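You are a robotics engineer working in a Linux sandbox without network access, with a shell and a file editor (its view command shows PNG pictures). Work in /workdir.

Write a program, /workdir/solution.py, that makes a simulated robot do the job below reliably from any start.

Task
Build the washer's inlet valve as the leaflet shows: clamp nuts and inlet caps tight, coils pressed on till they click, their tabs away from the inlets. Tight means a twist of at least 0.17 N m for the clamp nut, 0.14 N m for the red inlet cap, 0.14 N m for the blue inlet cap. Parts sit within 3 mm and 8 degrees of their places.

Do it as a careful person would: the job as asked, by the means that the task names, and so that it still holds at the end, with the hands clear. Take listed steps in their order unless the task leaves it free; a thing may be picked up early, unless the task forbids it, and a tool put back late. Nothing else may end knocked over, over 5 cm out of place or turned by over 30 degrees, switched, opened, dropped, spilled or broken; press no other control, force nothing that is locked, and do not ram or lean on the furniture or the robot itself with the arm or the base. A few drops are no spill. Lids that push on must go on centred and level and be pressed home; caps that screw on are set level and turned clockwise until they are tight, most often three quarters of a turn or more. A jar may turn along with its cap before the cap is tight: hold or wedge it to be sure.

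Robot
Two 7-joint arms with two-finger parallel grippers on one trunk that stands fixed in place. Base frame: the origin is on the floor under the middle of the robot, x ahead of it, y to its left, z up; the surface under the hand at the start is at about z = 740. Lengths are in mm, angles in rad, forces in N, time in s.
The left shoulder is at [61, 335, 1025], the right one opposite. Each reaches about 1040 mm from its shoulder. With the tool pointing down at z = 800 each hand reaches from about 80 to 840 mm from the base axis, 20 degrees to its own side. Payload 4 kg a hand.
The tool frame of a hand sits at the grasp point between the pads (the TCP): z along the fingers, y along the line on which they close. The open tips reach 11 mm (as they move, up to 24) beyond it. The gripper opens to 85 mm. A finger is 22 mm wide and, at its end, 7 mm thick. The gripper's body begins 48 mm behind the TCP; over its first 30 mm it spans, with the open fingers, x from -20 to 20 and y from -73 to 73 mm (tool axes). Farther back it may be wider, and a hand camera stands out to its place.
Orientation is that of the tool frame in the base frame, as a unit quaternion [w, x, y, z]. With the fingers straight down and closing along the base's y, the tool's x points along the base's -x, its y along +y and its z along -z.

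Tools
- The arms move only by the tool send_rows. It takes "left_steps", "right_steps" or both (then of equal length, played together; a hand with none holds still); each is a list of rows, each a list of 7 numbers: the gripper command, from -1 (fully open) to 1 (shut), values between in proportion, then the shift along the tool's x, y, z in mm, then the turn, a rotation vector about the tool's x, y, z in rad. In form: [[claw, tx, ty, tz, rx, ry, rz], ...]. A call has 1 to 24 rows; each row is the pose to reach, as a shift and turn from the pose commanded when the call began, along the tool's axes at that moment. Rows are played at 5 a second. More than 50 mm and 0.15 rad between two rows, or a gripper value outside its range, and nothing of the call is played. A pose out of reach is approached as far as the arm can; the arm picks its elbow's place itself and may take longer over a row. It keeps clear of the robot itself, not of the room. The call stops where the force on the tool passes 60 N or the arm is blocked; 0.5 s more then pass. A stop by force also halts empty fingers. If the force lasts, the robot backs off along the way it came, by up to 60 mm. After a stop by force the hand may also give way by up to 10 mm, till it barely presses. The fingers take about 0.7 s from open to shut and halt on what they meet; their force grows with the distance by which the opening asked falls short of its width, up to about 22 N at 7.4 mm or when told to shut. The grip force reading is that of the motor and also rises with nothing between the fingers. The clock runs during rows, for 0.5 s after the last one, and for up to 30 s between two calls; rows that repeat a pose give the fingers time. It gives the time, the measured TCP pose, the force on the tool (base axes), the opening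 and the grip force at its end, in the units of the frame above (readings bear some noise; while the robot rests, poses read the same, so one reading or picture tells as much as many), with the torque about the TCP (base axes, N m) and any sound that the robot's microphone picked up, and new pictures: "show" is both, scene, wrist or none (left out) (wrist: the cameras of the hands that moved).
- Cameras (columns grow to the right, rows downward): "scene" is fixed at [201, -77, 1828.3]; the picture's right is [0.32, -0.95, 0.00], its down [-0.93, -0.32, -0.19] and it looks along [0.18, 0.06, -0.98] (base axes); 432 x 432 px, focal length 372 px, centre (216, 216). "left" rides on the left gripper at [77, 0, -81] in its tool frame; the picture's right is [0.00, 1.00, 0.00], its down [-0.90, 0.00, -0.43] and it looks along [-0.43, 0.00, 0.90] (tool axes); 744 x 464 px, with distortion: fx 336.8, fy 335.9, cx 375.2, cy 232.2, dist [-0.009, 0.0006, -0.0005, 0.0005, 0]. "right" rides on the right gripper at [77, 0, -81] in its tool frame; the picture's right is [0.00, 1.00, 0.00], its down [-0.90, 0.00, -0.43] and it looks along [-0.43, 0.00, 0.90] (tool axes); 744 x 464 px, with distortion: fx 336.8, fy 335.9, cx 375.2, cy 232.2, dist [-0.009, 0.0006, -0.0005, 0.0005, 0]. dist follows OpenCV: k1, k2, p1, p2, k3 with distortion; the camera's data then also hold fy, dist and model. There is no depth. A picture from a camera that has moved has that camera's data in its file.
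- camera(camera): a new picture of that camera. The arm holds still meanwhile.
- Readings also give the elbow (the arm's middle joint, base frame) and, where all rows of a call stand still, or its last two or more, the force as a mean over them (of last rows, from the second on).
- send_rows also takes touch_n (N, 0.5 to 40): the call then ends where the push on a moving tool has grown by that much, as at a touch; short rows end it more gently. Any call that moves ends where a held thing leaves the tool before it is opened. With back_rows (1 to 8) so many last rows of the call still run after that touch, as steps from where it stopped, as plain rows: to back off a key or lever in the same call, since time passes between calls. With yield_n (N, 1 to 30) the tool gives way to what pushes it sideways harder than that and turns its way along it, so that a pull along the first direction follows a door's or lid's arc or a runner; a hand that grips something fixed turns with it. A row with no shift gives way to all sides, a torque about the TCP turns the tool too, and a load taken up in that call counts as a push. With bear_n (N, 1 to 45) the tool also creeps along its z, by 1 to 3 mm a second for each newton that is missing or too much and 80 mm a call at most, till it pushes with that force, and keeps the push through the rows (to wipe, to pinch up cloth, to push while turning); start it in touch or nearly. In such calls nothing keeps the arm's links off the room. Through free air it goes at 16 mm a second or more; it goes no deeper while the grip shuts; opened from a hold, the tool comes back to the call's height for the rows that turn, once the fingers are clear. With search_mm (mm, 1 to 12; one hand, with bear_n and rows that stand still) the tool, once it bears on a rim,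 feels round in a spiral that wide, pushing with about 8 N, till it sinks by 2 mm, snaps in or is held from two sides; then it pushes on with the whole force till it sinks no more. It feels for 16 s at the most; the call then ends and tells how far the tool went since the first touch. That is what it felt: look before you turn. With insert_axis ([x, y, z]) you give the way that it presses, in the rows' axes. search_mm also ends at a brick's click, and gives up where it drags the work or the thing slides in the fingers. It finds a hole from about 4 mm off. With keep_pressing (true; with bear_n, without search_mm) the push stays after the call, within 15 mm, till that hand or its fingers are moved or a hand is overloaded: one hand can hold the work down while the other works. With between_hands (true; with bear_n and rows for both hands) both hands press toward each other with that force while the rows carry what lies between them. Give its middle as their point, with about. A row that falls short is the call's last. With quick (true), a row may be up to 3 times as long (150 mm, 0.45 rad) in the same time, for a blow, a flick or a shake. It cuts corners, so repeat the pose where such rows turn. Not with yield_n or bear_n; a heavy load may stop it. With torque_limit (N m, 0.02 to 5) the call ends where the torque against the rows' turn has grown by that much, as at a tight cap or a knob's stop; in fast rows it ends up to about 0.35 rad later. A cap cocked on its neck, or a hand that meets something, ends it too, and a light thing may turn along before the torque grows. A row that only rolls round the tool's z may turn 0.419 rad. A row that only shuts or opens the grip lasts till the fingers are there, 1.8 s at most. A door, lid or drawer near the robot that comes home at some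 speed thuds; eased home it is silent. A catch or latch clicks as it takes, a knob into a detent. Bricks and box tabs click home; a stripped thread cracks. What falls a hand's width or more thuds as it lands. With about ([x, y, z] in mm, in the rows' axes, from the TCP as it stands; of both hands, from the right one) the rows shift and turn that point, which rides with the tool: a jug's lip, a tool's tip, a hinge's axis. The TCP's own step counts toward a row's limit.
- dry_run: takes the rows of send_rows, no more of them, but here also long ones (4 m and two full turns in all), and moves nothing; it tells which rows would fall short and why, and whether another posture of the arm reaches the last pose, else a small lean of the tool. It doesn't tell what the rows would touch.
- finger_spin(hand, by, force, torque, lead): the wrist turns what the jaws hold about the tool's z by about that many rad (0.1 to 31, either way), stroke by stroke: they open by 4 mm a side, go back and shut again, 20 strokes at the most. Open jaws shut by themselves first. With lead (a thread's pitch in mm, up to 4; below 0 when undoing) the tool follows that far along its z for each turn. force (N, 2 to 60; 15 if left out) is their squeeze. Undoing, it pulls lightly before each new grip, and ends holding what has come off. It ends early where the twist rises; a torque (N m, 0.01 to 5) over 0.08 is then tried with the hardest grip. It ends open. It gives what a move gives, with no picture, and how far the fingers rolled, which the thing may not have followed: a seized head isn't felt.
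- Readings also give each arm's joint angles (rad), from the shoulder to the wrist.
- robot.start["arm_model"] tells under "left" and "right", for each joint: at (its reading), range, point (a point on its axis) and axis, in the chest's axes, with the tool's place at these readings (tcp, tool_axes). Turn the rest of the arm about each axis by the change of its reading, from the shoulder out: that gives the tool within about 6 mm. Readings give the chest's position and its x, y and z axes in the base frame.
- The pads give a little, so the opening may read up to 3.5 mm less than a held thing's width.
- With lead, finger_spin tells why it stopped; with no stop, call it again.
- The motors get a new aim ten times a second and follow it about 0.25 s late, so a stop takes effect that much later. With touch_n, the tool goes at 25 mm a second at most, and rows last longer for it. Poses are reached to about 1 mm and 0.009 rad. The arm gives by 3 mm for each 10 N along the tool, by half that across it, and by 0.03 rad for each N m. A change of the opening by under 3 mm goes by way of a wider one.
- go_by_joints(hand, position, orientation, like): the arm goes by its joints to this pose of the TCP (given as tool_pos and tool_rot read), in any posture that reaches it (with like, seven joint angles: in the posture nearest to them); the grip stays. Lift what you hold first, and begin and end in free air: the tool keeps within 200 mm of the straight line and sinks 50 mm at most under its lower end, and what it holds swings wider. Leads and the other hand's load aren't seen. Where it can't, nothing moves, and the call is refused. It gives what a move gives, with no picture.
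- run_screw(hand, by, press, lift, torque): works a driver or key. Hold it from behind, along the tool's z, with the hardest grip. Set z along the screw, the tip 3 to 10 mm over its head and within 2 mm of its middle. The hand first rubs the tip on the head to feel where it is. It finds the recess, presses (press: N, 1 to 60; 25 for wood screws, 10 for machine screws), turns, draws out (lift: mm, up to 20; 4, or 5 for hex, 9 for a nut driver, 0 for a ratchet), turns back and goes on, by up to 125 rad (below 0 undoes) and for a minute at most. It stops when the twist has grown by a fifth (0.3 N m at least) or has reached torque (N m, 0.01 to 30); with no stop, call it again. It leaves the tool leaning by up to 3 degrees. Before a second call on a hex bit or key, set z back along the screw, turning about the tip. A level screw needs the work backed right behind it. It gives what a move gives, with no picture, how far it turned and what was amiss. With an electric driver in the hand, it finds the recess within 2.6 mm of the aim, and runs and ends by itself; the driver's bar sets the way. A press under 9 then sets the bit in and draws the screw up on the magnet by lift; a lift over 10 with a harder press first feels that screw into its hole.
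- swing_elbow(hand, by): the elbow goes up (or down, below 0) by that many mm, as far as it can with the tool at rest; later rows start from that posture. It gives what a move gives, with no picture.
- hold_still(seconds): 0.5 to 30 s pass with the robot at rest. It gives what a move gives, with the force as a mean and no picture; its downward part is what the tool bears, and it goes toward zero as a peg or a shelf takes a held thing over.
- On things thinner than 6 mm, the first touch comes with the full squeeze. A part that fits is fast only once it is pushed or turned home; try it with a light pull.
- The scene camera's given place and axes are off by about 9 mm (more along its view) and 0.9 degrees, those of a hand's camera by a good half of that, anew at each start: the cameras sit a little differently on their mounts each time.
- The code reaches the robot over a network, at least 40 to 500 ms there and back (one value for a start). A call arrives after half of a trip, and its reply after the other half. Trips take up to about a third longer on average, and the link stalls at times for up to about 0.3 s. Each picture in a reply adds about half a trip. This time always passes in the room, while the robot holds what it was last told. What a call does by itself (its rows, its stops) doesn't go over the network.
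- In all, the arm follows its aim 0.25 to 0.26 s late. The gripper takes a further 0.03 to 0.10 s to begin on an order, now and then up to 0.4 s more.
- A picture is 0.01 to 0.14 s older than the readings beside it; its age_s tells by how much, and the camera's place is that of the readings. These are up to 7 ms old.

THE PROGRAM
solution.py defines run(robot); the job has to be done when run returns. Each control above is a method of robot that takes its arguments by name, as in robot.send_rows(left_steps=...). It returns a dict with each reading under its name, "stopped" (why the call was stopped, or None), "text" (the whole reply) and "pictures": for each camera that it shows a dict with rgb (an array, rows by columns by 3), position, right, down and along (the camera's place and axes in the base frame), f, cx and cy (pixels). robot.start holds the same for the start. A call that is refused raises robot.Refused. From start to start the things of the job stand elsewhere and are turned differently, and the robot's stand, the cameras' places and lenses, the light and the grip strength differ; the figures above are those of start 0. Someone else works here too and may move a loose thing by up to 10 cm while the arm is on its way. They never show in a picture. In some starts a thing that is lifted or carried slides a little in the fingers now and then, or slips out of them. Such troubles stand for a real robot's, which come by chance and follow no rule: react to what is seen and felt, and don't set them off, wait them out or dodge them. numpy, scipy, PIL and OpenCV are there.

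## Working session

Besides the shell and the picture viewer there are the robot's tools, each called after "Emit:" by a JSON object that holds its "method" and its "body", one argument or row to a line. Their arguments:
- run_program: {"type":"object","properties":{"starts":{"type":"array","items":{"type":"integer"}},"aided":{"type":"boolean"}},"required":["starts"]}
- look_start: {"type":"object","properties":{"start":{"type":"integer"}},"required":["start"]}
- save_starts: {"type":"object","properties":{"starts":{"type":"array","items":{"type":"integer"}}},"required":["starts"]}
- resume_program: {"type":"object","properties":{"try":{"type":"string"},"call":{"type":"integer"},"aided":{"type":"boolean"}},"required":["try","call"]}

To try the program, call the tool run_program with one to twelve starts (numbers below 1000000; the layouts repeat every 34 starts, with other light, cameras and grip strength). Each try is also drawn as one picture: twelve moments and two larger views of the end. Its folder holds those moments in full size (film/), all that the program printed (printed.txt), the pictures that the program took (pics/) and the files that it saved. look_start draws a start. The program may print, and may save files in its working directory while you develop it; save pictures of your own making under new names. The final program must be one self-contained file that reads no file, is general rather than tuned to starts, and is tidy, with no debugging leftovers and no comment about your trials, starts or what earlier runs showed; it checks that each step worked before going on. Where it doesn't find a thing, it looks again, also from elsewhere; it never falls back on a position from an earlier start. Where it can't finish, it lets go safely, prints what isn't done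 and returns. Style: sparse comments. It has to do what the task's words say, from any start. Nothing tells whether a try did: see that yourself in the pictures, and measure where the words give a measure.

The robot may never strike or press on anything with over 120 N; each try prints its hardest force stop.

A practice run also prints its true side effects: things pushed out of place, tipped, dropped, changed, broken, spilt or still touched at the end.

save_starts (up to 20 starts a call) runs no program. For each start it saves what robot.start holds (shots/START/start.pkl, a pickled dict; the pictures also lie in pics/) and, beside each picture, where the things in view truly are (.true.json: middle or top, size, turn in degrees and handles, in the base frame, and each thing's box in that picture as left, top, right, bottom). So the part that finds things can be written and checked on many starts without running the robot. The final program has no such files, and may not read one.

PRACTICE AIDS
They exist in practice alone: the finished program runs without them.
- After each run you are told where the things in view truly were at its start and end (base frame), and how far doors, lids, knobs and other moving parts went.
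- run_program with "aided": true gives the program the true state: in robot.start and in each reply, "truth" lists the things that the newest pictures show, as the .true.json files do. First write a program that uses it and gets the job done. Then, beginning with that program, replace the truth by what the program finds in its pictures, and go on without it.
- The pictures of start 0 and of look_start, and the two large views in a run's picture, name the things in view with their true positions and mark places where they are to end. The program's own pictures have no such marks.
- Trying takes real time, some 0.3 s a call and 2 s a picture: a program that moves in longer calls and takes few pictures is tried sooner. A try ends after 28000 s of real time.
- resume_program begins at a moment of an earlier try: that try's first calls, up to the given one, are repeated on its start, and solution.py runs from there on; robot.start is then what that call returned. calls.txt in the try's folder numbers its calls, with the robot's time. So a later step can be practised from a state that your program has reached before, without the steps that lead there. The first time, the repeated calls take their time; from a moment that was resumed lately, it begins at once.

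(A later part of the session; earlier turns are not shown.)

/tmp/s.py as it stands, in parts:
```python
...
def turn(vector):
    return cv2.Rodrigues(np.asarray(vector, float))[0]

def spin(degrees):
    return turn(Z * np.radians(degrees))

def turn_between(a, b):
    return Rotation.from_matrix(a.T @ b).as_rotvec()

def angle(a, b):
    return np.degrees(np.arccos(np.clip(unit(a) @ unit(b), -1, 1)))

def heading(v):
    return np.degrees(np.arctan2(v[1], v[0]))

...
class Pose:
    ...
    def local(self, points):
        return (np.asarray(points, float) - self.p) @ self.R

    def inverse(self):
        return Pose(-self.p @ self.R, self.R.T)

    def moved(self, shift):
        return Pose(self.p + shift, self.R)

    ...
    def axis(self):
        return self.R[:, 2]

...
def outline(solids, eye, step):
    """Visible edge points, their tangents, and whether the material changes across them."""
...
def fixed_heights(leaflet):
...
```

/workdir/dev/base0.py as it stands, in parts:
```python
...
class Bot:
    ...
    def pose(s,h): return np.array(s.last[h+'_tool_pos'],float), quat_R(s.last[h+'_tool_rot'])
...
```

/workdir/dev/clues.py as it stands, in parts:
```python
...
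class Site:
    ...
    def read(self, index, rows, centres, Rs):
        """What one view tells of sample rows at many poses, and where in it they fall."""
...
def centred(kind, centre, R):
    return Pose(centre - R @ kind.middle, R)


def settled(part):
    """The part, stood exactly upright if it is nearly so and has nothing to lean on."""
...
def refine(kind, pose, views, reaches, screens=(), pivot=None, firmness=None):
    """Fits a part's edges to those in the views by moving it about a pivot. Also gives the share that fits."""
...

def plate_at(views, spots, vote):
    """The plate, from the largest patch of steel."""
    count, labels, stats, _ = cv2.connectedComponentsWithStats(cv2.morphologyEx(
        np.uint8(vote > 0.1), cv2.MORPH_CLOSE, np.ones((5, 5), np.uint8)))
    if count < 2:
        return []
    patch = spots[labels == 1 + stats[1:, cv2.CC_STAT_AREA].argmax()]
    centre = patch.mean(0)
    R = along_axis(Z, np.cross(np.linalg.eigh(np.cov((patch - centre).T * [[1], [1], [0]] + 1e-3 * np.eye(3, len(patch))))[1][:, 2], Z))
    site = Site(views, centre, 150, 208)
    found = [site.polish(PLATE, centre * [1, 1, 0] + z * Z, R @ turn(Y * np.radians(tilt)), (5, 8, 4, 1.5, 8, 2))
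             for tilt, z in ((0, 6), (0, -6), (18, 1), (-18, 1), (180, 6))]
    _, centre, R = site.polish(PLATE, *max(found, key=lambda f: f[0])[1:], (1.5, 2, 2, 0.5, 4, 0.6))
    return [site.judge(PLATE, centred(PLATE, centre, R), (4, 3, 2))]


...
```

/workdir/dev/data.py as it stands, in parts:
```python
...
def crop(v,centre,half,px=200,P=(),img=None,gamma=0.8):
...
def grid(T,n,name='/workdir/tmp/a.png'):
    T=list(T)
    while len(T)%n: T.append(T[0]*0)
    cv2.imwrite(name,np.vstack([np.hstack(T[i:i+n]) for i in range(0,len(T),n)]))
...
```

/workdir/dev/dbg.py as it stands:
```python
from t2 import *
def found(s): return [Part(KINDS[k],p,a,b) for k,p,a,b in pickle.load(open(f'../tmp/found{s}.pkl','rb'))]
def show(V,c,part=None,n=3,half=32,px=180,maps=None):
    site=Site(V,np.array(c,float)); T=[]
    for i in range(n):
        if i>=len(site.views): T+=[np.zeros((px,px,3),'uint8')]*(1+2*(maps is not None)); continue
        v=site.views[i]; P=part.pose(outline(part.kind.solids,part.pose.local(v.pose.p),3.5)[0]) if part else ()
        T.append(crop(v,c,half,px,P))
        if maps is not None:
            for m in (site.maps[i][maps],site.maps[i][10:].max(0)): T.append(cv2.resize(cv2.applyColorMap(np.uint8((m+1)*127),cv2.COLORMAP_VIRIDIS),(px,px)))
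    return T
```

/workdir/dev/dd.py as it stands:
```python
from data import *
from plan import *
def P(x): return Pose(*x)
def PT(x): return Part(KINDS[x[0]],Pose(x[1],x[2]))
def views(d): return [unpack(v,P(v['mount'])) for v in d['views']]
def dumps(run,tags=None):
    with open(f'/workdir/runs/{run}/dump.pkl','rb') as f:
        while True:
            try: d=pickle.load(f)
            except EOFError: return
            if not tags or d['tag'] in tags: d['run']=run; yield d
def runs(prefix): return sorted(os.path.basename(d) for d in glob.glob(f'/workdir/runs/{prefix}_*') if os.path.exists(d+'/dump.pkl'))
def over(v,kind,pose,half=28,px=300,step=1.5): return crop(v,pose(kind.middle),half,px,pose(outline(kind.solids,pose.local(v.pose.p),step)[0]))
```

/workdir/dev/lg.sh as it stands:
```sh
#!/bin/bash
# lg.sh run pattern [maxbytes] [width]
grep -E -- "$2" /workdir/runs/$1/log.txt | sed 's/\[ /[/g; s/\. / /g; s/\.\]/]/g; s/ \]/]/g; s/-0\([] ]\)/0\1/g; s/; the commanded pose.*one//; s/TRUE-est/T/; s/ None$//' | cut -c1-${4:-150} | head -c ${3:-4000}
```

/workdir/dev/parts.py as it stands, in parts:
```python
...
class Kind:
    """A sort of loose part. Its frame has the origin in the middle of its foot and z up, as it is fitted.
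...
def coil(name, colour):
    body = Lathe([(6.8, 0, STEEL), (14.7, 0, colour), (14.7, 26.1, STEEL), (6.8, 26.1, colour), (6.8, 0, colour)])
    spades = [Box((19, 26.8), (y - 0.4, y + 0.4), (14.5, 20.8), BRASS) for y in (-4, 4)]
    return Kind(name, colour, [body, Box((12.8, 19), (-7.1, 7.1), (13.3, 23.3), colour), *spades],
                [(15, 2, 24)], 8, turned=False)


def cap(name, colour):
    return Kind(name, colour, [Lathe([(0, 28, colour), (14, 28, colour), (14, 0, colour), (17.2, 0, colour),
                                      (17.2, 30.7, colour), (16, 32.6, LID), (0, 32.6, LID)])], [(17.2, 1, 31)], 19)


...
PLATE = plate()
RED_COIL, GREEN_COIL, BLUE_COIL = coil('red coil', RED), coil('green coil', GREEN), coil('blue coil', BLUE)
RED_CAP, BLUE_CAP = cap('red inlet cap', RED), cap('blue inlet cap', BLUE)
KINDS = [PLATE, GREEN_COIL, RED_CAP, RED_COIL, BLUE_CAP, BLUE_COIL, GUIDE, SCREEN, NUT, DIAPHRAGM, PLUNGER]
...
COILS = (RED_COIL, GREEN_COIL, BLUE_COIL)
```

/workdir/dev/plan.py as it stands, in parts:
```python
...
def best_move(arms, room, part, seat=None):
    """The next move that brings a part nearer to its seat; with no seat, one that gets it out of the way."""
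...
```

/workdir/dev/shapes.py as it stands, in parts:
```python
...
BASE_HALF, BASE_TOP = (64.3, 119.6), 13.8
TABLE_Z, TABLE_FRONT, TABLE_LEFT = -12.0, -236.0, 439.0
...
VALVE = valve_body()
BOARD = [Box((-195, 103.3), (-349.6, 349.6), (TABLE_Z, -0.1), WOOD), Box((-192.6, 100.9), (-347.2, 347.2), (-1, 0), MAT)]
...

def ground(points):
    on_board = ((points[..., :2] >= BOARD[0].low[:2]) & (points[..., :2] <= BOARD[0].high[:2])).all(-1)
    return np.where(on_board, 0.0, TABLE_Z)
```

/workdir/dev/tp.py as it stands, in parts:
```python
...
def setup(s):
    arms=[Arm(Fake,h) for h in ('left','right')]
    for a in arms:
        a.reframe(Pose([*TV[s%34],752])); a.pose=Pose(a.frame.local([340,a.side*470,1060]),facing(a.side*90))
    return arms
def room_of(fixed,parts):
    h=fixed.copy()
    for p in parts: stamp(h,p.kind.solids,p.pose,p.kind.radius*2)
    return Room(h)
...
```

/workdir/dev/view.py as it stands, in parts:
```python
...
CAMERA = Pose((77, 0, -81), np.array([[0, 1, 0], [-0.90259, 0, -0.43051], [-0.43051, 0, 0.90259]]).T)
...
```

View /workdir/runs/014_start19/film.png

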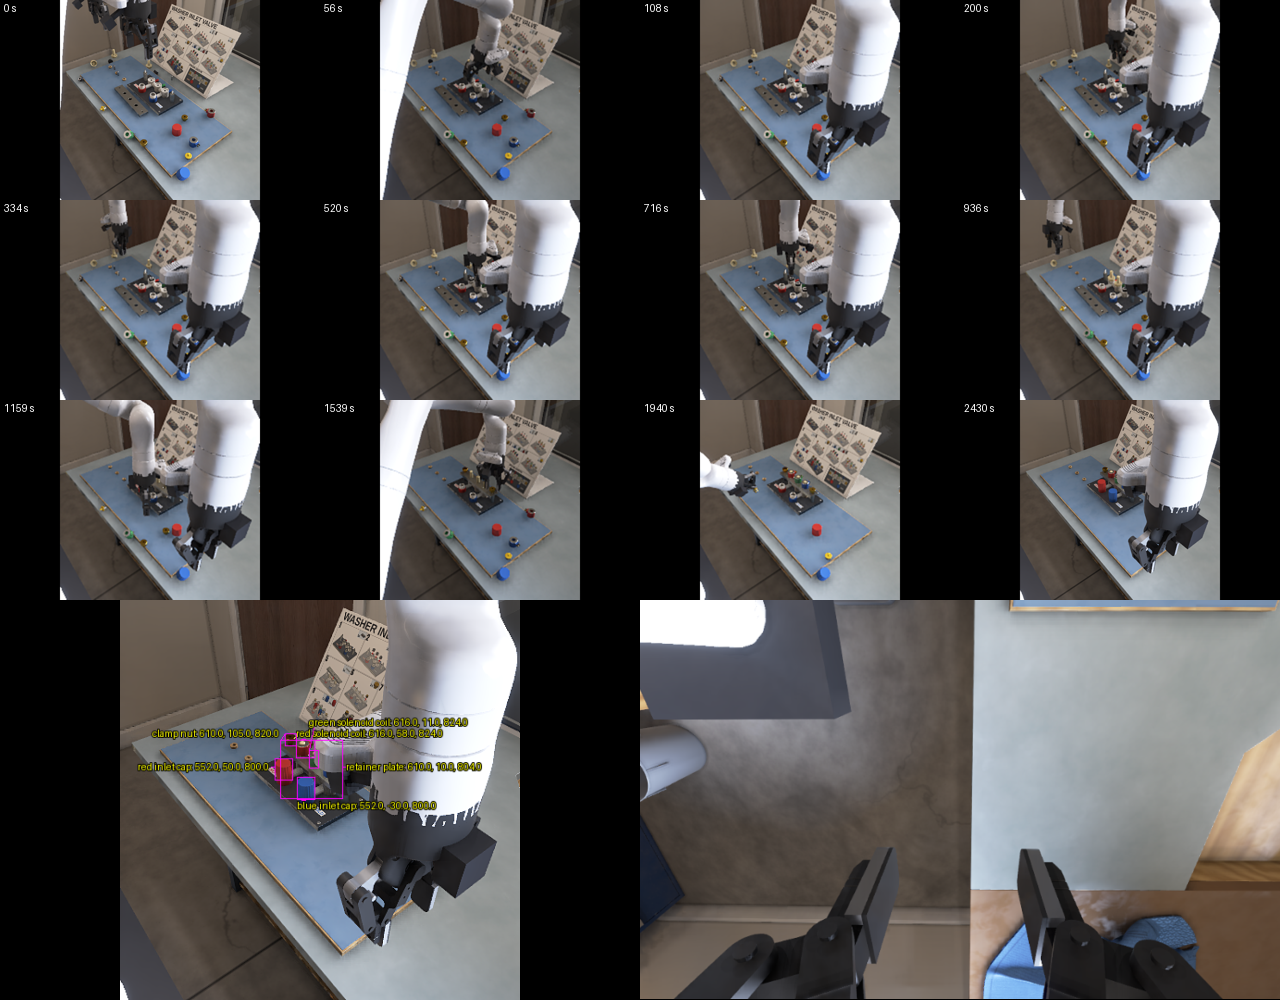

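```bash
cd /workdir/dev && for r in 014_start0 014_start19 014_start4; do ./lg.sh $r '(held|touch|verify) (clamp|.*cap)' 2600 150; done; cat ../runs/014_*/log.txt | grep '!' | awk '{print $NF}' | sort | uniq -c
```

```text
427 657 held clamp nut share 0.73 shift [-1.5 0 2] [0.5 0 0] gap 24.30 T [1 1.1 2.6] tilt 0
435 666 touch clamp nut [0.4 0.3 3.3] entry 5.30 F [-0.5 0.4 -0.8]
443 886 verify clamp nut share 0.70 [0.5 -0.1 0] [0 0 0] T [0.4 -0.4 -0.2] tilt 0
458 909 held clamp nut share 0.85 shift [-1.6 0 2.8] [-1.8 1.8 0] gap 24.50 T [1.8 0.9 2.3] tilt 0
466 918 touch clamp nut [0.1 0.4 2.1] entry 5.30 F [0.3 0.9 -0.6]
472 1104 verify clamp nut share 0.75 [0 0.2 0] [0 0 0] T [-0.1 -0.4 -0.2] tilt 0
741 1514 held red inlet cap share 0.84 shift [0.7 0 -1] [1.7 -3 0] gap 34.70 T [-1.2 -0.4 -0.7] tilt 0
749 1524 touch red inlet cap [0.7 0.1 1] entry 10.10 F [1.1 0.1 1.6]
754 1614 verify red inlet cap share 0.66 [1.2 0.3 0] [0.1 -0.8 0] T [0.2 -0.3 -0.1] tilt 0
768 1635 held blue inlet cap share 0.77 shift [0.9 0 -1] [-3.1 1.8 0] gap 34.50 T [-0.7 -0.1 -0.7] tilt 0
776 1645 touch blue inlet cap [0 -0.3 1.5] entry 10.10 F [1.1 0.5 0]
780 1724 verify blue inlet cap share 0.60 [-0.2 -0.5 0] [-0.5 -0.1 0] T [0 -0.3 -0.1] tilt 0
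603 1124 held clamp nut share 0.89 shift [-1.6 0 1.6] [2.3 0 0] gap 24.10 T [1.1 0.8 2.4] tilt 0
653 1225 held clamp nut share 0.89 shift [-1.9 0 2.7] [-1.5 -1.5 0] gap 24.50 T [2 -1 2.3] tilt 0
658 1233 touch clamp nut [0 0.1 2] entry 5.30 F [0.1 0.4 0.9]
665 1431 verify clamp nut share 0.76 [-0.1 -0.1 0] [0 0.1 0] T [-0.3 -0.1 -0.2] tilt 0
681 1461 held clamp nut share 0.72 shift [-0.7 0 3.8] [2.9 0 0] gap 23.80 T [1 191.5 -24.2] tilt 0
689 1473 touch clamp nut [0.2 -0.6 -0.4] entry 5.30 F [-0.3 -0.1 0.9]
695 1663 verify clamp nut share 0.79 [0.2 0.1 0] [0 -0.1 0] T [-0.3 189.6 0.7] tilt 0
924 2107 held red inlet cap share 0.83 shift [1.1 0 -1.5] [-3.4 0.9 0] gap 34.50
932 2119 touch red inlet cap [1.5 0.2 8.4] entry 10.10 F [1.4 -0.8 -0.4]
938 2230 verify red inlet cap share 0.67 [1.2 0.1 0] [0.6 -0.7 0]
959 2275 held blue inlet cap share 0.90 shift [1.9 0 -2.9] [-0.1 -1 0] gap 33.90
987 2328 held blue inlet cap share 0.88 shift [1.3 0 -1.9] [0 -3.4 0] gap 33.30
995 2340 touch blue inlet cap [1.1 0.2 9.9] entry 10.10 F [1.6 0.5 -0.3]
1000 2422 verify blue inlet cap share 0.55 [0.8 -0.8 0] [-0.5 0 0]
436 643 held clamp nut share 0.88 shift [-0.8 0 1.2] [0.8 -0.5 0] gap 24.30 T [2.1 0.1 0.9] tilt 91
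469 698 held clamp nut share 0.73 shift [-3.2 0 4.1] [0.3 -3.5 0] gap 24.30 T [-0.6 0 5.5] tilt 4
500 751 held clamp nut share 0.88 shift [-1.7 0 2.4] [2.6 0 0] gap 24.30 T [1 1.3 2.6] tilt 1
508 759 touch clamp nut [-0.4 -0.2 1.2] entry 5.30 F [0.5 -0.2 -0.1]
514 946 verify clamp nut share 0.80 [-0.1 0.2 0] [0 -0.1 0] T [0.3 -0.1 -0.1] tilt 0
528 965 held clamp nut share 0.83 shift [-1.7 0 2.6] [0.5 -1.7 0] gap 24.70 T [2.5 192.1 -24.7] tilt 0
536 973 touch clamp nut [-0.9 0.1 1.4] entry 5.30 F [-1 0.1 -0.4]
542 1159 verify clamp nut share 0.84 [0.3 0.1 0] [0 -0.1 0] T [0.3 189.9 -0.1] tilt 0
1677 2900 held red inlet cap share 0.78 shift [1.3 0 -1] [1.8 -3 0] gap 35.00
1685 2908 touch red inlet cap [0.8 -0.1 8.2] entry 10.10 F [1.8 1.8 0.3]
1690 2999 verify red inlet cap share 0.65 [1.1 0.4 0] [0.3 -0.6 0]
1704 3019 held blue inlet cap share 0.83 shift [0.9 0 -0.8] [-3 1.8 0] gap 33.80
1712 3028 touch blue inlet cap [0.9 0.4 7.9] entry 10.10 F [1.1 0.4 0.6]
1716 3106 verify blue inlet cap share 0.68 [-0.1 -0.4 0] [-0.6 -0.2 0]
     18 None
      9 snap
```

```bash
cd /workdir/dev && cat > th.py <<'E'
from dd import *
T=[]
for r in runs('014'):
  for d in dumps(r,['held']):
    k=KINDS[d['kind']]
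    if k is NUT:
        v=views(d)[0]; h=P(d['held']); T.append(crop(v,(v.tool@h)(k.middle),22,300,(lambda p:p(outline(k.solids,p.local(v.pose.p),1.5)[0]))(v.tool@h)))
grid(T,3)
E
python3 th.py
```

```text
(no output)
```

View /workdir/tmp/a.png

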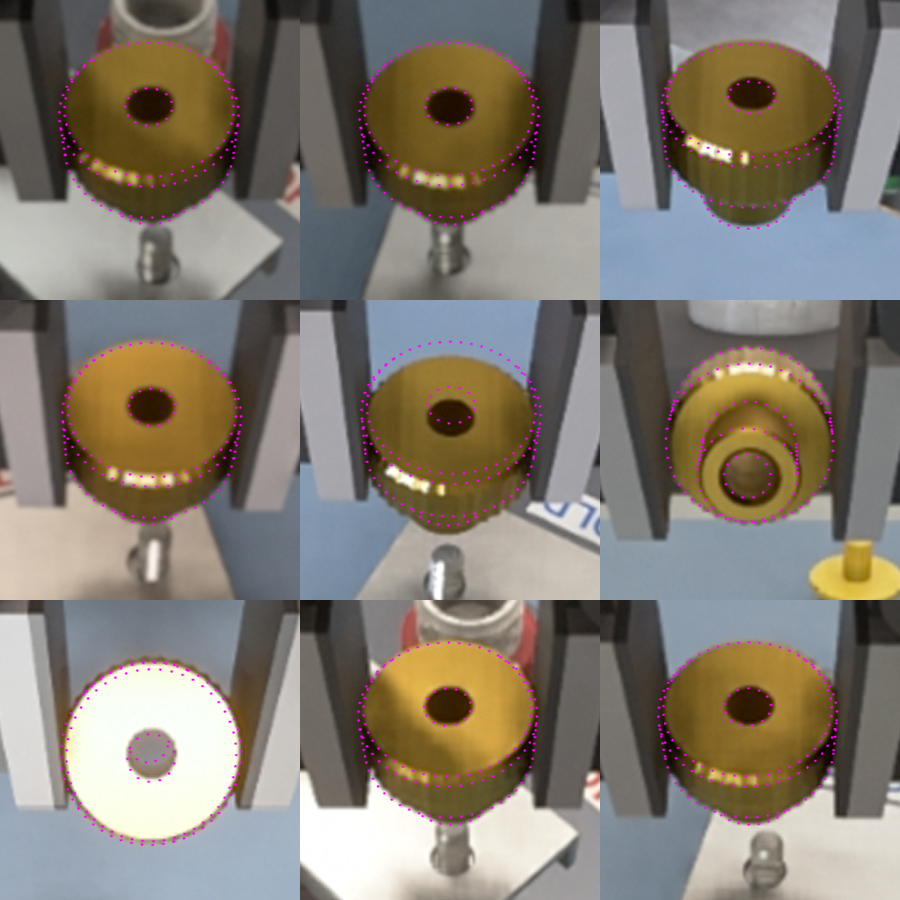

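```bash
cd /workdir/dev && grep -h ' end ' ../runs/014_*/log.txt; ./lg.sh 014_start11 'plate|SETBACK' 2500 170; cat > tq.py <<'E'
from dd import *
from tp import setup, room_of
D=list(dumps('014_start11',['measure']))
d=D[-1]; p=settled(PT(d['found'])); others=[PT(x) for x in d['others']]
arms=setup(11); room=room_of(fixed_heights(P(d['leaflet'])),others)
print(p.centre,heading(p.pose.R[:,0]))
m=best_move(arms,room,p,SEATS[9])
print(m and (m.arm.name,m.held.p,m.opening,m.rest))
E
python3 tq.py
```

```text
783 1730 end 89.46 MB 291
410 602 end 110.18 MB 261
1003 2430 end 121.36 MB 292
1719 3112 end 210.59 MB 291
349 487 == seat 9 retainer plate
359 506 measure retainer plate [-144 2.9 7.7] tilt 1 sc -8595 fit -0.70 lead 0 last -0.83 shift [2.4 3.2 1.7] T [45.4 54.5 -1.9] tilt 0
359 506 SETBACK the retainer plate is no longer where it was seen
371 524 seek retainer plate [-97.6 57.1 6] tilt 0 sc 8003 fit 0.66 lead 0
377 535 measure retainer plate [-98.2 58 4.7] tilt 2 sc 8377 fit 0.70 lead 0 last 0.72 shift [-0.7 0.9 -1.3] T [-0.3 -0.5 1.2] tilt 0
377 535 SETBACK no hold on the retainer plate
383 545 measure retainer plate [-97.7 58 4.8] tilt 3 sc 8247 fit 0.70 lead 0 last 0.68 shift [0.5 0 -1.2] T [-0.9 -0.5 1.1] tilt 0
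383 545 SETBACK no hold on the retainer plate
389 555 measure retainer plate [-97.8 57.5 5.9] tilt 2 sc 8647 fit 0.72 lead 0 last 0.74 shift [-0.1 -0.4 -0.2] T [-0.8 0 0] tilt 0
389 555 SETBACK no hold on the retainer plate
395 566 measure retainer plate [-98 57.5 6] tilt 2 sc 8581 fit 0.72 lead 0 last 0.71 shift [-0.2 0 0] T [-0.6 0 -0.1] tilt 0
395 566 SETBACK no hold on the retainer plate
401 579 measure retainer plate [-98.1 57.6 5.4] tilt 1 sc 8639 fit 0.72 lead 0 last 0.75 shift [-0.2 0.1 -0.7] T [-0.5 -0.1 0.5] tilt 0
401 579 SETBACK no hold on the retainer plate
407 592 measure retainer plate [-98.4 57.8 5.2] tilt 1 sc 8516 fit 0.71 lead 0 last 0.70 shift [-0.3 0.2 -0.8] T [-0.1 -0.3 0.7] tilt 0
407 592 SETBACK no hold on the retainer plate
[-98.45  57.75   6.03] 0.639473212511532
('left', array([24.  ,  0.  , 31.09]), np.float64(47.800000000000004), None)
```

```bash
cd /workdir/dev && python3 - <<'E'
s=open('clues.py').read()
new='''def tab_turn(view, kind, pose, screens=()):
    """By how many degrees a coil's tab is turned from where this pose has it, and the share of edges that say so."""
    screens, firmness = [(kind.body.solids, pose), *screens], (1e6,) * 5 + (0.01,)
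    fits = [refine(TAB, pose @ Pose(R=spin(yaw)), [view], (2, 2), screens, pose, firmness) for yaw in range(-21, 22, 3)]
    best, share = max(fits, key=lambda fit: fit[1])
    return heading((pose.inverse() @ best).R[:, 0]), share


def in_hand(view, kind, held):
    """The pose of a part between the pads, given where it was: it may sit off their middle, slide or tip."""
    def fit(start, *free):
        pose, share = refine(kind, view.tool @ start, [view], (4, 2), pivot=view.tool @ Pose(start(kind.middle)),
                             firmness=[0.3 if i in free else 1e6 for i in range(6)])
        return view.tool.inverse() @ pose, share

    def doubt(pose):
        x, _, z = pose(kind.middle) - held(kind.middle)
        tilt = np.degrees(turn_between(held.R, pose.R))
        return min(0.04 * x * x, 0.15) + (0.05 + 0.004 * abs(z)) * (abs(z) > 0.1) + 0.12 * (abs(tilt).max() > 0.5)
    if kind is PLATE:
        return max((fit(held.moved(z * Z), 0, 2, 4) for z in (0, 3)), key=lambda f: f[1])
    fits = [fit(held.moved(x * X), 0) for x in (0, -3, 3, -6, 6)] + [fit(held.moved(z * Z), 2) for z in range(-4, 11, 2)]
    fits += [fit(centred(kind, held(kind.middle) + z * Z, turn(Y * np.radians(tilt)) @ held.R), 2, 4)
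             for z in (0, 4) for tilt in (-18, -8, 8, 18)]
    return max(fits, key=lambda f: f[1] - doubt(f[0]))


def plate_at('''
s=s.replace('def plate_at(',new,1)
open('clues.py','w').write(s)
s=open('parts.py').read()
s=s.replace("RED_CAP, BLUE_CAP = cap(","TAB = Kind('tab', BRASS, RED_COIL.solids[1:])\nRED_CAP, BLUE_CAP = cap(")
open('parts.py','w').write(s)
E
cat > ti.py <<'E'
from dd import *
w=lambda a:(a+180)%360-180
for r in runs(sys.argv[1]):
  for d in dumps(r,['held']):
    k=KINDS[d['kind']]; h=P(d['held']); v=views(d)[0]; t0=time.time()
    q,s=in_hand(v,k,h); sh=q(k.middle)-h(k.middle); tl=np.degrees(turn_between(h.R,q.R))
    top=h.axis[2]<-.999
    out='%s %d %s %s sh %.1f %.1f tilt %.1f share %.2f'%(r[4:],d['call'],k.name,'' if top else 'side',sh[0],sh[2],abs(tl).max(),s)
    if k in COILS and top and h.R[0,0]>.5:
        t=[t for t in d['truth'] if t['name'].split()[0]==k.name.split()[0] and 'coil' in t['name']]
        y,s2=tab_turn(v,k,v.tool@q); print(out,'tab %.1f share %.2f'%(y,s2),'true',t and '%.1f'%w(t[0]['yaw']+90-heading((v.tool@q).R[:,0])))
    elif abs(sh).max()>.8 or abs(tl).max()>.5 or s<.6: print(out)
print(time.time()-t0)
E
python3 ti.py 014
```

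```text
start0 490 red coil side sh 0.2 0.0 tilt 0.0 share 0.48
start0 551 red coil side sh 0.4 0.0 tilt 0.0 share 0.59
start0 660 blue coil  sh -0.6 0.0 tilt 0.0 share 0.72 tab -2.4 share 0.39 true -4.0
start11 234 plunger  sh 0.0 -1.6 tilt 0.0 share 0.77
start11 261 plunger  sh -0.0 -0.3 tilt 3.4 share 0.96
start19 238 diaphragm side sh -0.0 -2.2 tilt 0.0 share 0.75
start19 354 plunger side sh 0.2 0.0 tilt 0.0 share 0.55
start19 486 plunger guide  sh 0.8 0.0 tilt 0.0 share 0.86
start19 681 clamp nut  sh 0.0 2.7 tilt 0.0 share 0.92
start19 807 blue coil  sh -0.8 0.0 tilt 0.0 share 0.81
start19 959 blue inlet cap side sh 0.0 -1.2 tilt 0.0 share 0.55
start4 225 plunger  sh -0.3 0.0 tilt 0.0 share 0.59
start4 253 plunger  sh -0.0 1.3 tilt 0.0 share 0.68
start4 469 clamp nut side sh -0.0 -1.1 tilt 0.0 share 0.80
start4 556 red coil  sh -0.0 0.0 tilt 0.0 share 0.76 tab 0.1 share 0.54 true 0.3
start4 677 green coil side sh 0.0 1.0 tilt 0.0 share 0.71
start4 705 green coil side sh 0.0 0.8 tilt 0.0 share 0.73
start4 1192 green coil side sh -0.8 0.0 tilt 0.0 share 0.70
start4 1305 green coil side sh 0.0 1.6 tilt 0.0 share 0.65
start4 1333 green coil side sh 0.0 0.9 tilt 0.0 share 0.68
start4 1473 green coil side sh 0.3 0.0 tilt 0.0 share 0.56
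start4 1534 green coil side sh -0.0 1.1 tilt 0.0 share 0.78
start4 1563 green coil  sh 0.0 -1.7 tilt 0.0 share 0.73
start4 1596 blue coil  sh -0.3 0.0 tilt 0.0 share 0.70 tab 2.6 share 0.50 true 2.8
0.13280200958251953
```

```bash
cd /workdir/dev && cat > th.py <<'E'
from dd import *
T=[]
want={('014_start11',234),('014_start11',261),('014_start4',253),('014_start4',1563),('014_start19',238),('014_start4',225),('014_start0',660),('014_start4',556)}
for r in runs('014'):
  for d in dumps(r,['held']):
    k=KINDS[d['kind']]
    if (r,d['call']) in want:
        v=views(d)[0]; h=P(d['held']); print(r,d['call']); T.append(crop(v,(v.tool@h)(k.middle),k.radius*1.25,300,(lambda p:p(outline(k.solids,p.local(v.pose.p),1.5)[0]))(v.tool@h)))
grid(T,4)
E
python3 th.py; ./lg.sh 014_start11 '^(23[0-9]|24[0-5]|26[0-9]|27[01]) .*(held|touch|press)'; ./lg.sh 014_start4 '^(25[0-9]|26[0-4]|156[0-9]|157[0-9]) .*(held|touch|press)'
```

```text
014_start0 660
014_start11 234
014_start11 261
014_start19 238
014_start4 225
014_start4 253
014_start4 556
014_start4 1563
234 324 held plunger share 0.69 shift [-0.3 0 -0.1] [1.7 0 0] gap 8.00 T [-0.8 -0.1 0.8] tilt 0
242 332 touch plunger [0.1 -0.1 0] entry 5.20 F [0.4 -0.6 0.3]
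243 334 press 5 {} [0.4 -0.2 -0.2] F [-0.9 0.3 5.7]
261 360 held plunger share 0.96 shift [-0.3 0 0.2] [1.8 3.1 0] gap 7.90 T [0.1 -0.2 1.1] tilt 0
266 366 touch plunger [-0.2 0.4 -0.2] entry 5.20 F [0 0.3 0.3]
267 368 press 5 {} [0.1 0.2 -0.4] F [-1 -0.3 5.1]
253 347 held plunger share 0.67 shift [0.1 0 0.8] [-1.6 1.6 0] gap 8.10 T [1.1 -0.8 1.2] tilt 1
261 355 touch plunger [1.3 0.4 3.1] entry 5.20 F [-1.1 1.1 0.7]
262 357 press 5 {} [1.1 0 2.7] F [-2.6 1.5 4.3]
263 374 press 6 {'search_mm': 2.5} [1 -0.4 -1.7] F [-3.7 1.5 6.5]
1563 2742 held green coil share 0.76 shift [-1 0 -0.3] [0 0.4 0] gap 30.20 T [-0.5 0.3 0.2] tilt 0
1572 2754 touch green coil [0.8 0.1 0.2] entry 28.30 F [2.6 -1.2 -0.6]
1573 2756 press 5 {} [1 0.1 0] F [1.1 -0.8 3.9]
1574 2758 press 9 {} [0.9 0.1 0] F [0.1 0.3 8.3]
1575 2760 press 14 {} [0.9 0.1 0] F [-1.1 2.4 12]
1576 2761 press 22 {} [1.5 0.1 -4.6] F [-2 3.7 18.3]
```

View /workdir/tmp/a.png

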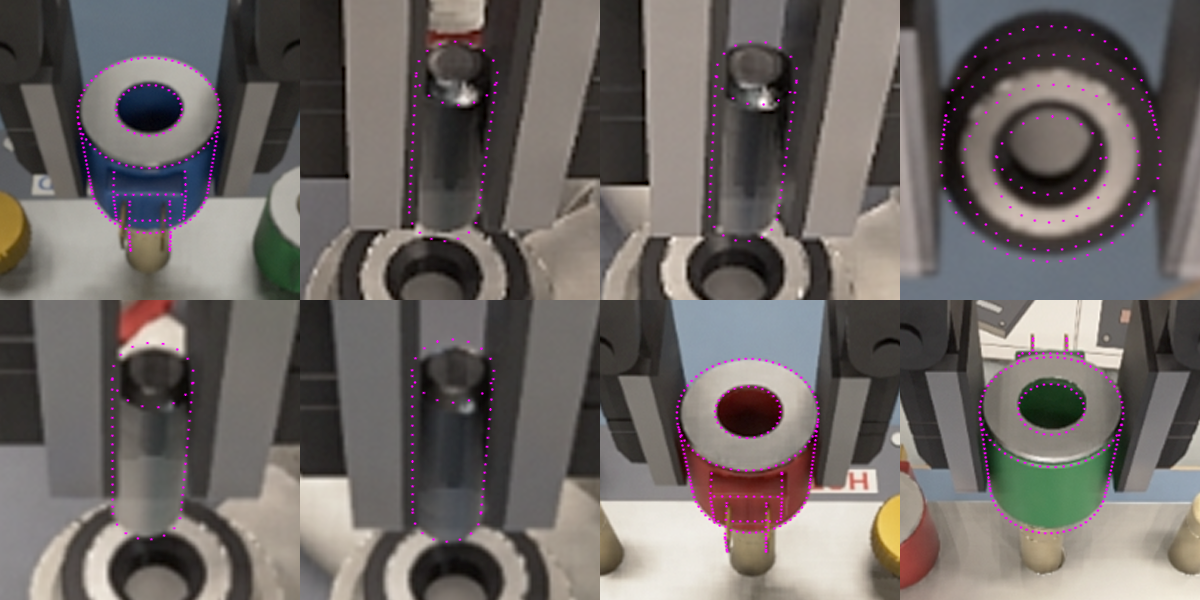

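```bash
cd /workdir/dev && python3 - <<'E'
s=open('clues.py').read()
a=s.index('def in_hand(');b=s.index('def plate_at(')
new='''def in_hand(view, kind, held):
    """The pose of a part between the pads, given where it was: it may have slid, tipped or been caught off centre."""
    def fit(start, free, doubt):
        pose, share = refine(kind, view.tool @ start, [view], (4, 2), pivot=view.tool @ Pose(start(kind.middle)),
                             firmness=[0.3 if i in free else 1e6 for i in range(6)])
        pose = view.tool.inverse() @ pose
        return pose, share - doubt - 0.008 * np.linalg.norm(pose(kind.middle) - middle)
    middle = held(kind.middle)
    if kind is PLATE:
        return max((fit(held.moved(z * Z), (0, 2, 4), 0) for z in (0, 3)), key=lambda f: f[1])
    tipped = [fit(centred(kind, middle + z * Z, turn(Y * np.radians(tilt)) @ held.R), (2, 4), 0.12)
              for z in (0, 4) for tilt in (-18, -8, 8, 18)]
    pose, share = max([fit(held.moved(z * Z), [2], 0) for z in range(-4, 11, 2)]
                      + [fit(held.moved(x * X), [0], 0.1) for x in (-6, -3, 3, 6)]
                      + [f for f in tipped if angle(f[0].axis, held.axis) > 5], key=lambda f: f[1])
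    # Along the line of sight the picture tells little: a small shift is likelier sideways than a slide.
    slide, sight = (pose(kind.middle) - middle)[2], middle - CAMERA.p
    return pose.moved(-sight / sight[2] * np.clip(slide, -0.9, 0.9) * (abs(slide) < 2.1)), share


'''
s=s[:a]+new+s[b:]
open('clues.py','w').write(s)
s=open('parts.py').read()
s=s.replace("for y in (-4, 4)]","for y in (-4.35, 4.35)]").replace("(-7.1, 7.1)","(-7.4, 7.4)")
open('parts.py','w').write(s)
E
python3 ti.py 014; sed -n 1,31p fit2.py
```

```text
start0 490 red coil side sh 0.6 0.0 tilt 0.0 share 0.48
start0 660 blue coil  sh -0.5 0.0 tilt 0.0 share 0.66 tab -3.3 share 0.47 true -4.0
start19 238 diaphragm side sh -0.0 -2.2 tilt 0.0 share 0.73
start19 354 plunger side sh 0.2 0.0 tilt 0.0 share 0.55
start19 486 plunger guide  sh 0.7 1.1 tilt 0.0 share 0.80
start19 681 clamp nut  sh 0.0 2.7 tilt 0.0 share 0.90
start19 959 blue inlet cap side sh -0.7 -0.3 tilt 0.0 share 0.54
start4 225 plunger  sh 0.5 0.0 tilt 0.0 share 0.59
start4 556 red coil  sh 0.0 0.0 tilt 0.0 share 0.74 tab 0.9 share 0.69 true 0.3
start4 1192 green coil side sh -0.6 0.0 tilt 0.0 share 0.48
start4 1473 green coil side sh 0.6 0.2 tilt 0.0 share 0.56
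start4 1563 green coil  sh -0.7 -0.8 tilt 0.0 share 0.72
start4 1596 blue coil  sh -0.3 -0.0 tilt 0.0 share 0.66 tab 3.4 share 0.59 true 2.8
0.11366415023803711
from dd import *
D={}
for r in runs('014'):
  for d in dumps(r,['held']):
    k=KINDS[d['kind']]; h=P(d['held'])
    if h.axis[2]<-.999:
        n='cap' if 'cap' in k.name else 'coil' if 'coil' in k.name else k.name
        if len(D.setdefault(n,[]))<10: D[n].append((views(d)[0],h))
M={'clamp nut':(lambda p:[Lathe([(3.2,0,BRASS),(6.9,0,BRASS),(6.9,p[0],BRASS),(p[1],p[0],BRASS),(p[1],p[2],BRASS),(p[3],p[4],BRASS),(p[5],p[4],BLACK),(p[5],0,BLACK)])],[10.6,12.2,18.8,11.8,19.6,3.2]),
'cap':(lambda p:[Lathe([(0,28,RED),(14,28,RED),(14,p[0],RED),(p[1],p[0],RED),(p[1],p[2],RED),(p[3],p[4],LID),(0,p[4],LID)])],[0,17,31,16.2,32]),
'diaphragm':(lambda p:[Lathe([(0,p[0],BLACK),(p[1],p[0],BLACK),(p[1],p[2],BLACK),(p[3],p[4],WHITE),(p[5],p[4],BLACK),(p[5],p[6],MIRROR),(0,p[6],MIRROR)])],[0,11.8,10,9.2,11.5,5.8,5.5]),
'plunger guide':(lambda p:[Lathe([(0,8.8,CREAM),(13.4,8.8,CREAM),(13.4,p[0],CREAM),(p[1],p[0],CREAM),(p[1],p[2],CREAM),(p[3],p[2],CREAM),(p[3],p[4],CREAM),(0,p[4],CREAM)])],[0,16.4,11.2,6.5,43.3]),
'filter screen':(lambda p:[Lathe([(0,0,MIRROR),(8.8,0,MIRROR),(8.8,p[0],YELLOW),(p[1],p[0],YELLOW),(p[1],p[2],YELLOW),(p[3],p[2],YELLOW),(p[3],p[4],YELLOW),(0,p[4],YELLOW)])],[10.9,11.4,12.8,3.4,24]),
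'coil':(lambda p:[Lathe([(6.8,0,STEEL),(p[1],p[0],RED),(p[1],p[2],STEEL),(p[3],p[2],RED),(p[3],0,RED)])],[0,14.7,25.9,6.8]),
'plunger':(lambda p:[Lathe([(0,p[0],GLINT),(p[1],p[0],MIRROR),(p[1],p[2],GLINT),(0,p[2],GLINT)])],[.4,3.9,24.4])}
for n in sys.argv[1:]:
    make,p=M[n]; p=np.array(p,float); S=D[n]; xs=np.zeros(len(S))
    for it,reach in enumerate((3,3,2,2,1.5,1.5)):
        E=[Edges(v,make(p),v.tool@h.moved(x*X),reach,1.0) for (v,h),x in zip(S,xs)]
        rows=np.c_[make(p)[0].r,make(p)[0].z]
        # each edge point follows its profile corner
        def pts(e,q):
            l=make(q)[0]; new=np.c_[l.r,l.z]; rz=np.c_[np.hypot(*e.points[:,:2].T),e.points[:,2]]
            i=np.linalg.norm(rz[:,None]-rows,axis=2).argmin(1); d=(new-rows)[i]
            return e.points+np.c_[e.points[:,:2]/rz[:,:1]*d[:,:1],d[:,1]]
        def res(x):
            return np.concatenate([((e.view.project((v.tool@h.moved((x0+dx)*X))(pts(e,p+x[:len(p)])))-e.found)*e.normal).sum(1) for e,(v,h),x0,dx in zip(E,S,xs,x[len(p):])])
        w=np.concatenate([e.weight for e in E])
        x=least_squares(res,np.zeros(len(p)+len(S)),w,reach/3,np.r_[np.full(len(p),30),np.full(len(S),10)])
        sh=w@np.exp(-.5*res(x)**2)/sum(e.worth.sum() for e in E); p+=x[:len(p)]; xs+=x[len(p):]; xs-=xs.mean()*.5
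    print(n,len(S),p,'share %.2f'%sh,xs)
```

```bash
cd /workdir/dev && cat ev.sh t3.py dbg.py && python3 - <<'E'
s=open('shapes.py').read()
a=s.index('def ground(')
s=s[:a]+'''def ground(points):
    """The height of the table, the board or the valve's base under some points."""
    over = [((points[..., :2] >= box.low[:2]) & (points[..., :2] <= box.high[:2])).all(-1) for box in (VALVE[0], BOARD[0])]
    return np.select(over, [BASE_TOP, 0.0], TABLE_Z)
'''
open('shapes.py','w').write(s)
E
time ./ev.sh | cut -c1-200 | head -c 5000
```

```text
#!/bin/bash
python3 t3.py $1 > /tmp/o1 2>&1 & python3 t3.py $2 > /tmp/o2 2>&1; wait; cat /tmp/o1 /tmp/o2 | sed 's/  */ /g; s/\. / /g; s/\.\]/]/g' | head -c ${3:-5500}
from t2 import *
import clues
def report(s,found,rej=True):
    T=truth(s); out=[]
    for p in found:
        c=p.pose(p.kind.middle+(6*X if 'coil' in p.kind.name else 0)); tilt=angle(p.pose.axis,Z)
        ts=[t for t in T if kind_of(t['name']) is p.kind]; t=min(ts,key=lambda t:np.linalg.norm(t['c']-c)) if ts else None
        d=np.linalg.norm(t['c']-c) if t else 99
        if d<15: T.remove(t)
        bad=d<15 and (d>2.5 or abs(tilt-t['tilt'])>6) and not(p.kind is PLUNGER and abs(180-tilt-t['tilt'])<6 and d<2.5)
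        if bad or (d>=15 and (p.fit<.5 or p.lead<40 or not('cap' in p.kind.name or 'nut' in p.kind.name))) or p.fit<.22 or (p.lead<30 and p.kind not in(PLATE,PLUNGER)): out.append('%s%s %s tilt %.0f/%s d %.1f sc %.0f fit %.2f lead %.0f'%('!! ' if bad else '?? ' if d>=15 and 'cap' not in p.kind.name and 'nut' not in p.kind.name else '',p.kind.name,c.round(),tilt,t['tilt'] if d<15 else '-',min(d,99),p.score,p.fit,p.lead))
    out+=['!! MISSED %s %s %s'%(t['name'],t['c'].round(),t['tilt']) for t in T]
    if rej:
        r=[p for p in clues.REJECTS if p not in found and all(np.linalg.norm(p.centre-q.centre)>15 for q in found)]
        out.append('false: '+', '.join('%s %s %.0f %.2f'%(p.kind.name,p.centre[:2].round(),p.score,p.fit) for p in sorted(r,key=lambda p:-p.score)[:2]))
    return out
if __name__=='__main__':
  for s in map(int,sys.argv[1:]):
    V=studied(s); t=time.time(); clues.REJECTS.clear()
    found=locate(V,{k:sum(q.kind is k for q in SEATS) for k in KINDS}); pickle.dump([(KINDS.index(p.kind),p.pose,p.score,p.fit) for p in found],open(f'../tmp/found{s}.pkl','wb'))
    print('==',s,len(found),'%.0fs'%(time.time()-t)); print('\n'.join(report(s,found)),flush=True)
from t2 import *
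def found(s): return [Part(KINDS[k],p,a,b) for k,p,a,b in pickle.load(open(f'../tmp/found{s}.pkl','rb'))]
def show(V,c,part=None,n=3,half=32,px=180,maps=None):
    site=Site(V,np.array(c,float)); T=[]
    for i in range(n):
        if i>=len(site.views): T+=[np.zeros((px,px,3),'uint8')]*(1+2*(maps is not None)); continue
        v=site.views[i]; P=part.pose(outline(part.kind.solids,part.pose.local(v.pose.p),3.5)[0]) if part else ()
        T.append(crop(v,c,half,px,P))
        if maps is not None:
            for m in (site.maps[i][maps],site.maps[i][10:].max(0)): T.append(cv2.resize(cv2.applyColorMap(np.uint8((m+1)*127),cv2.COLORMAP_VIRIDIS),(px,px)))
    return T
real	0m0.607s
user	0m1.026s
sys	0m0.100s
```

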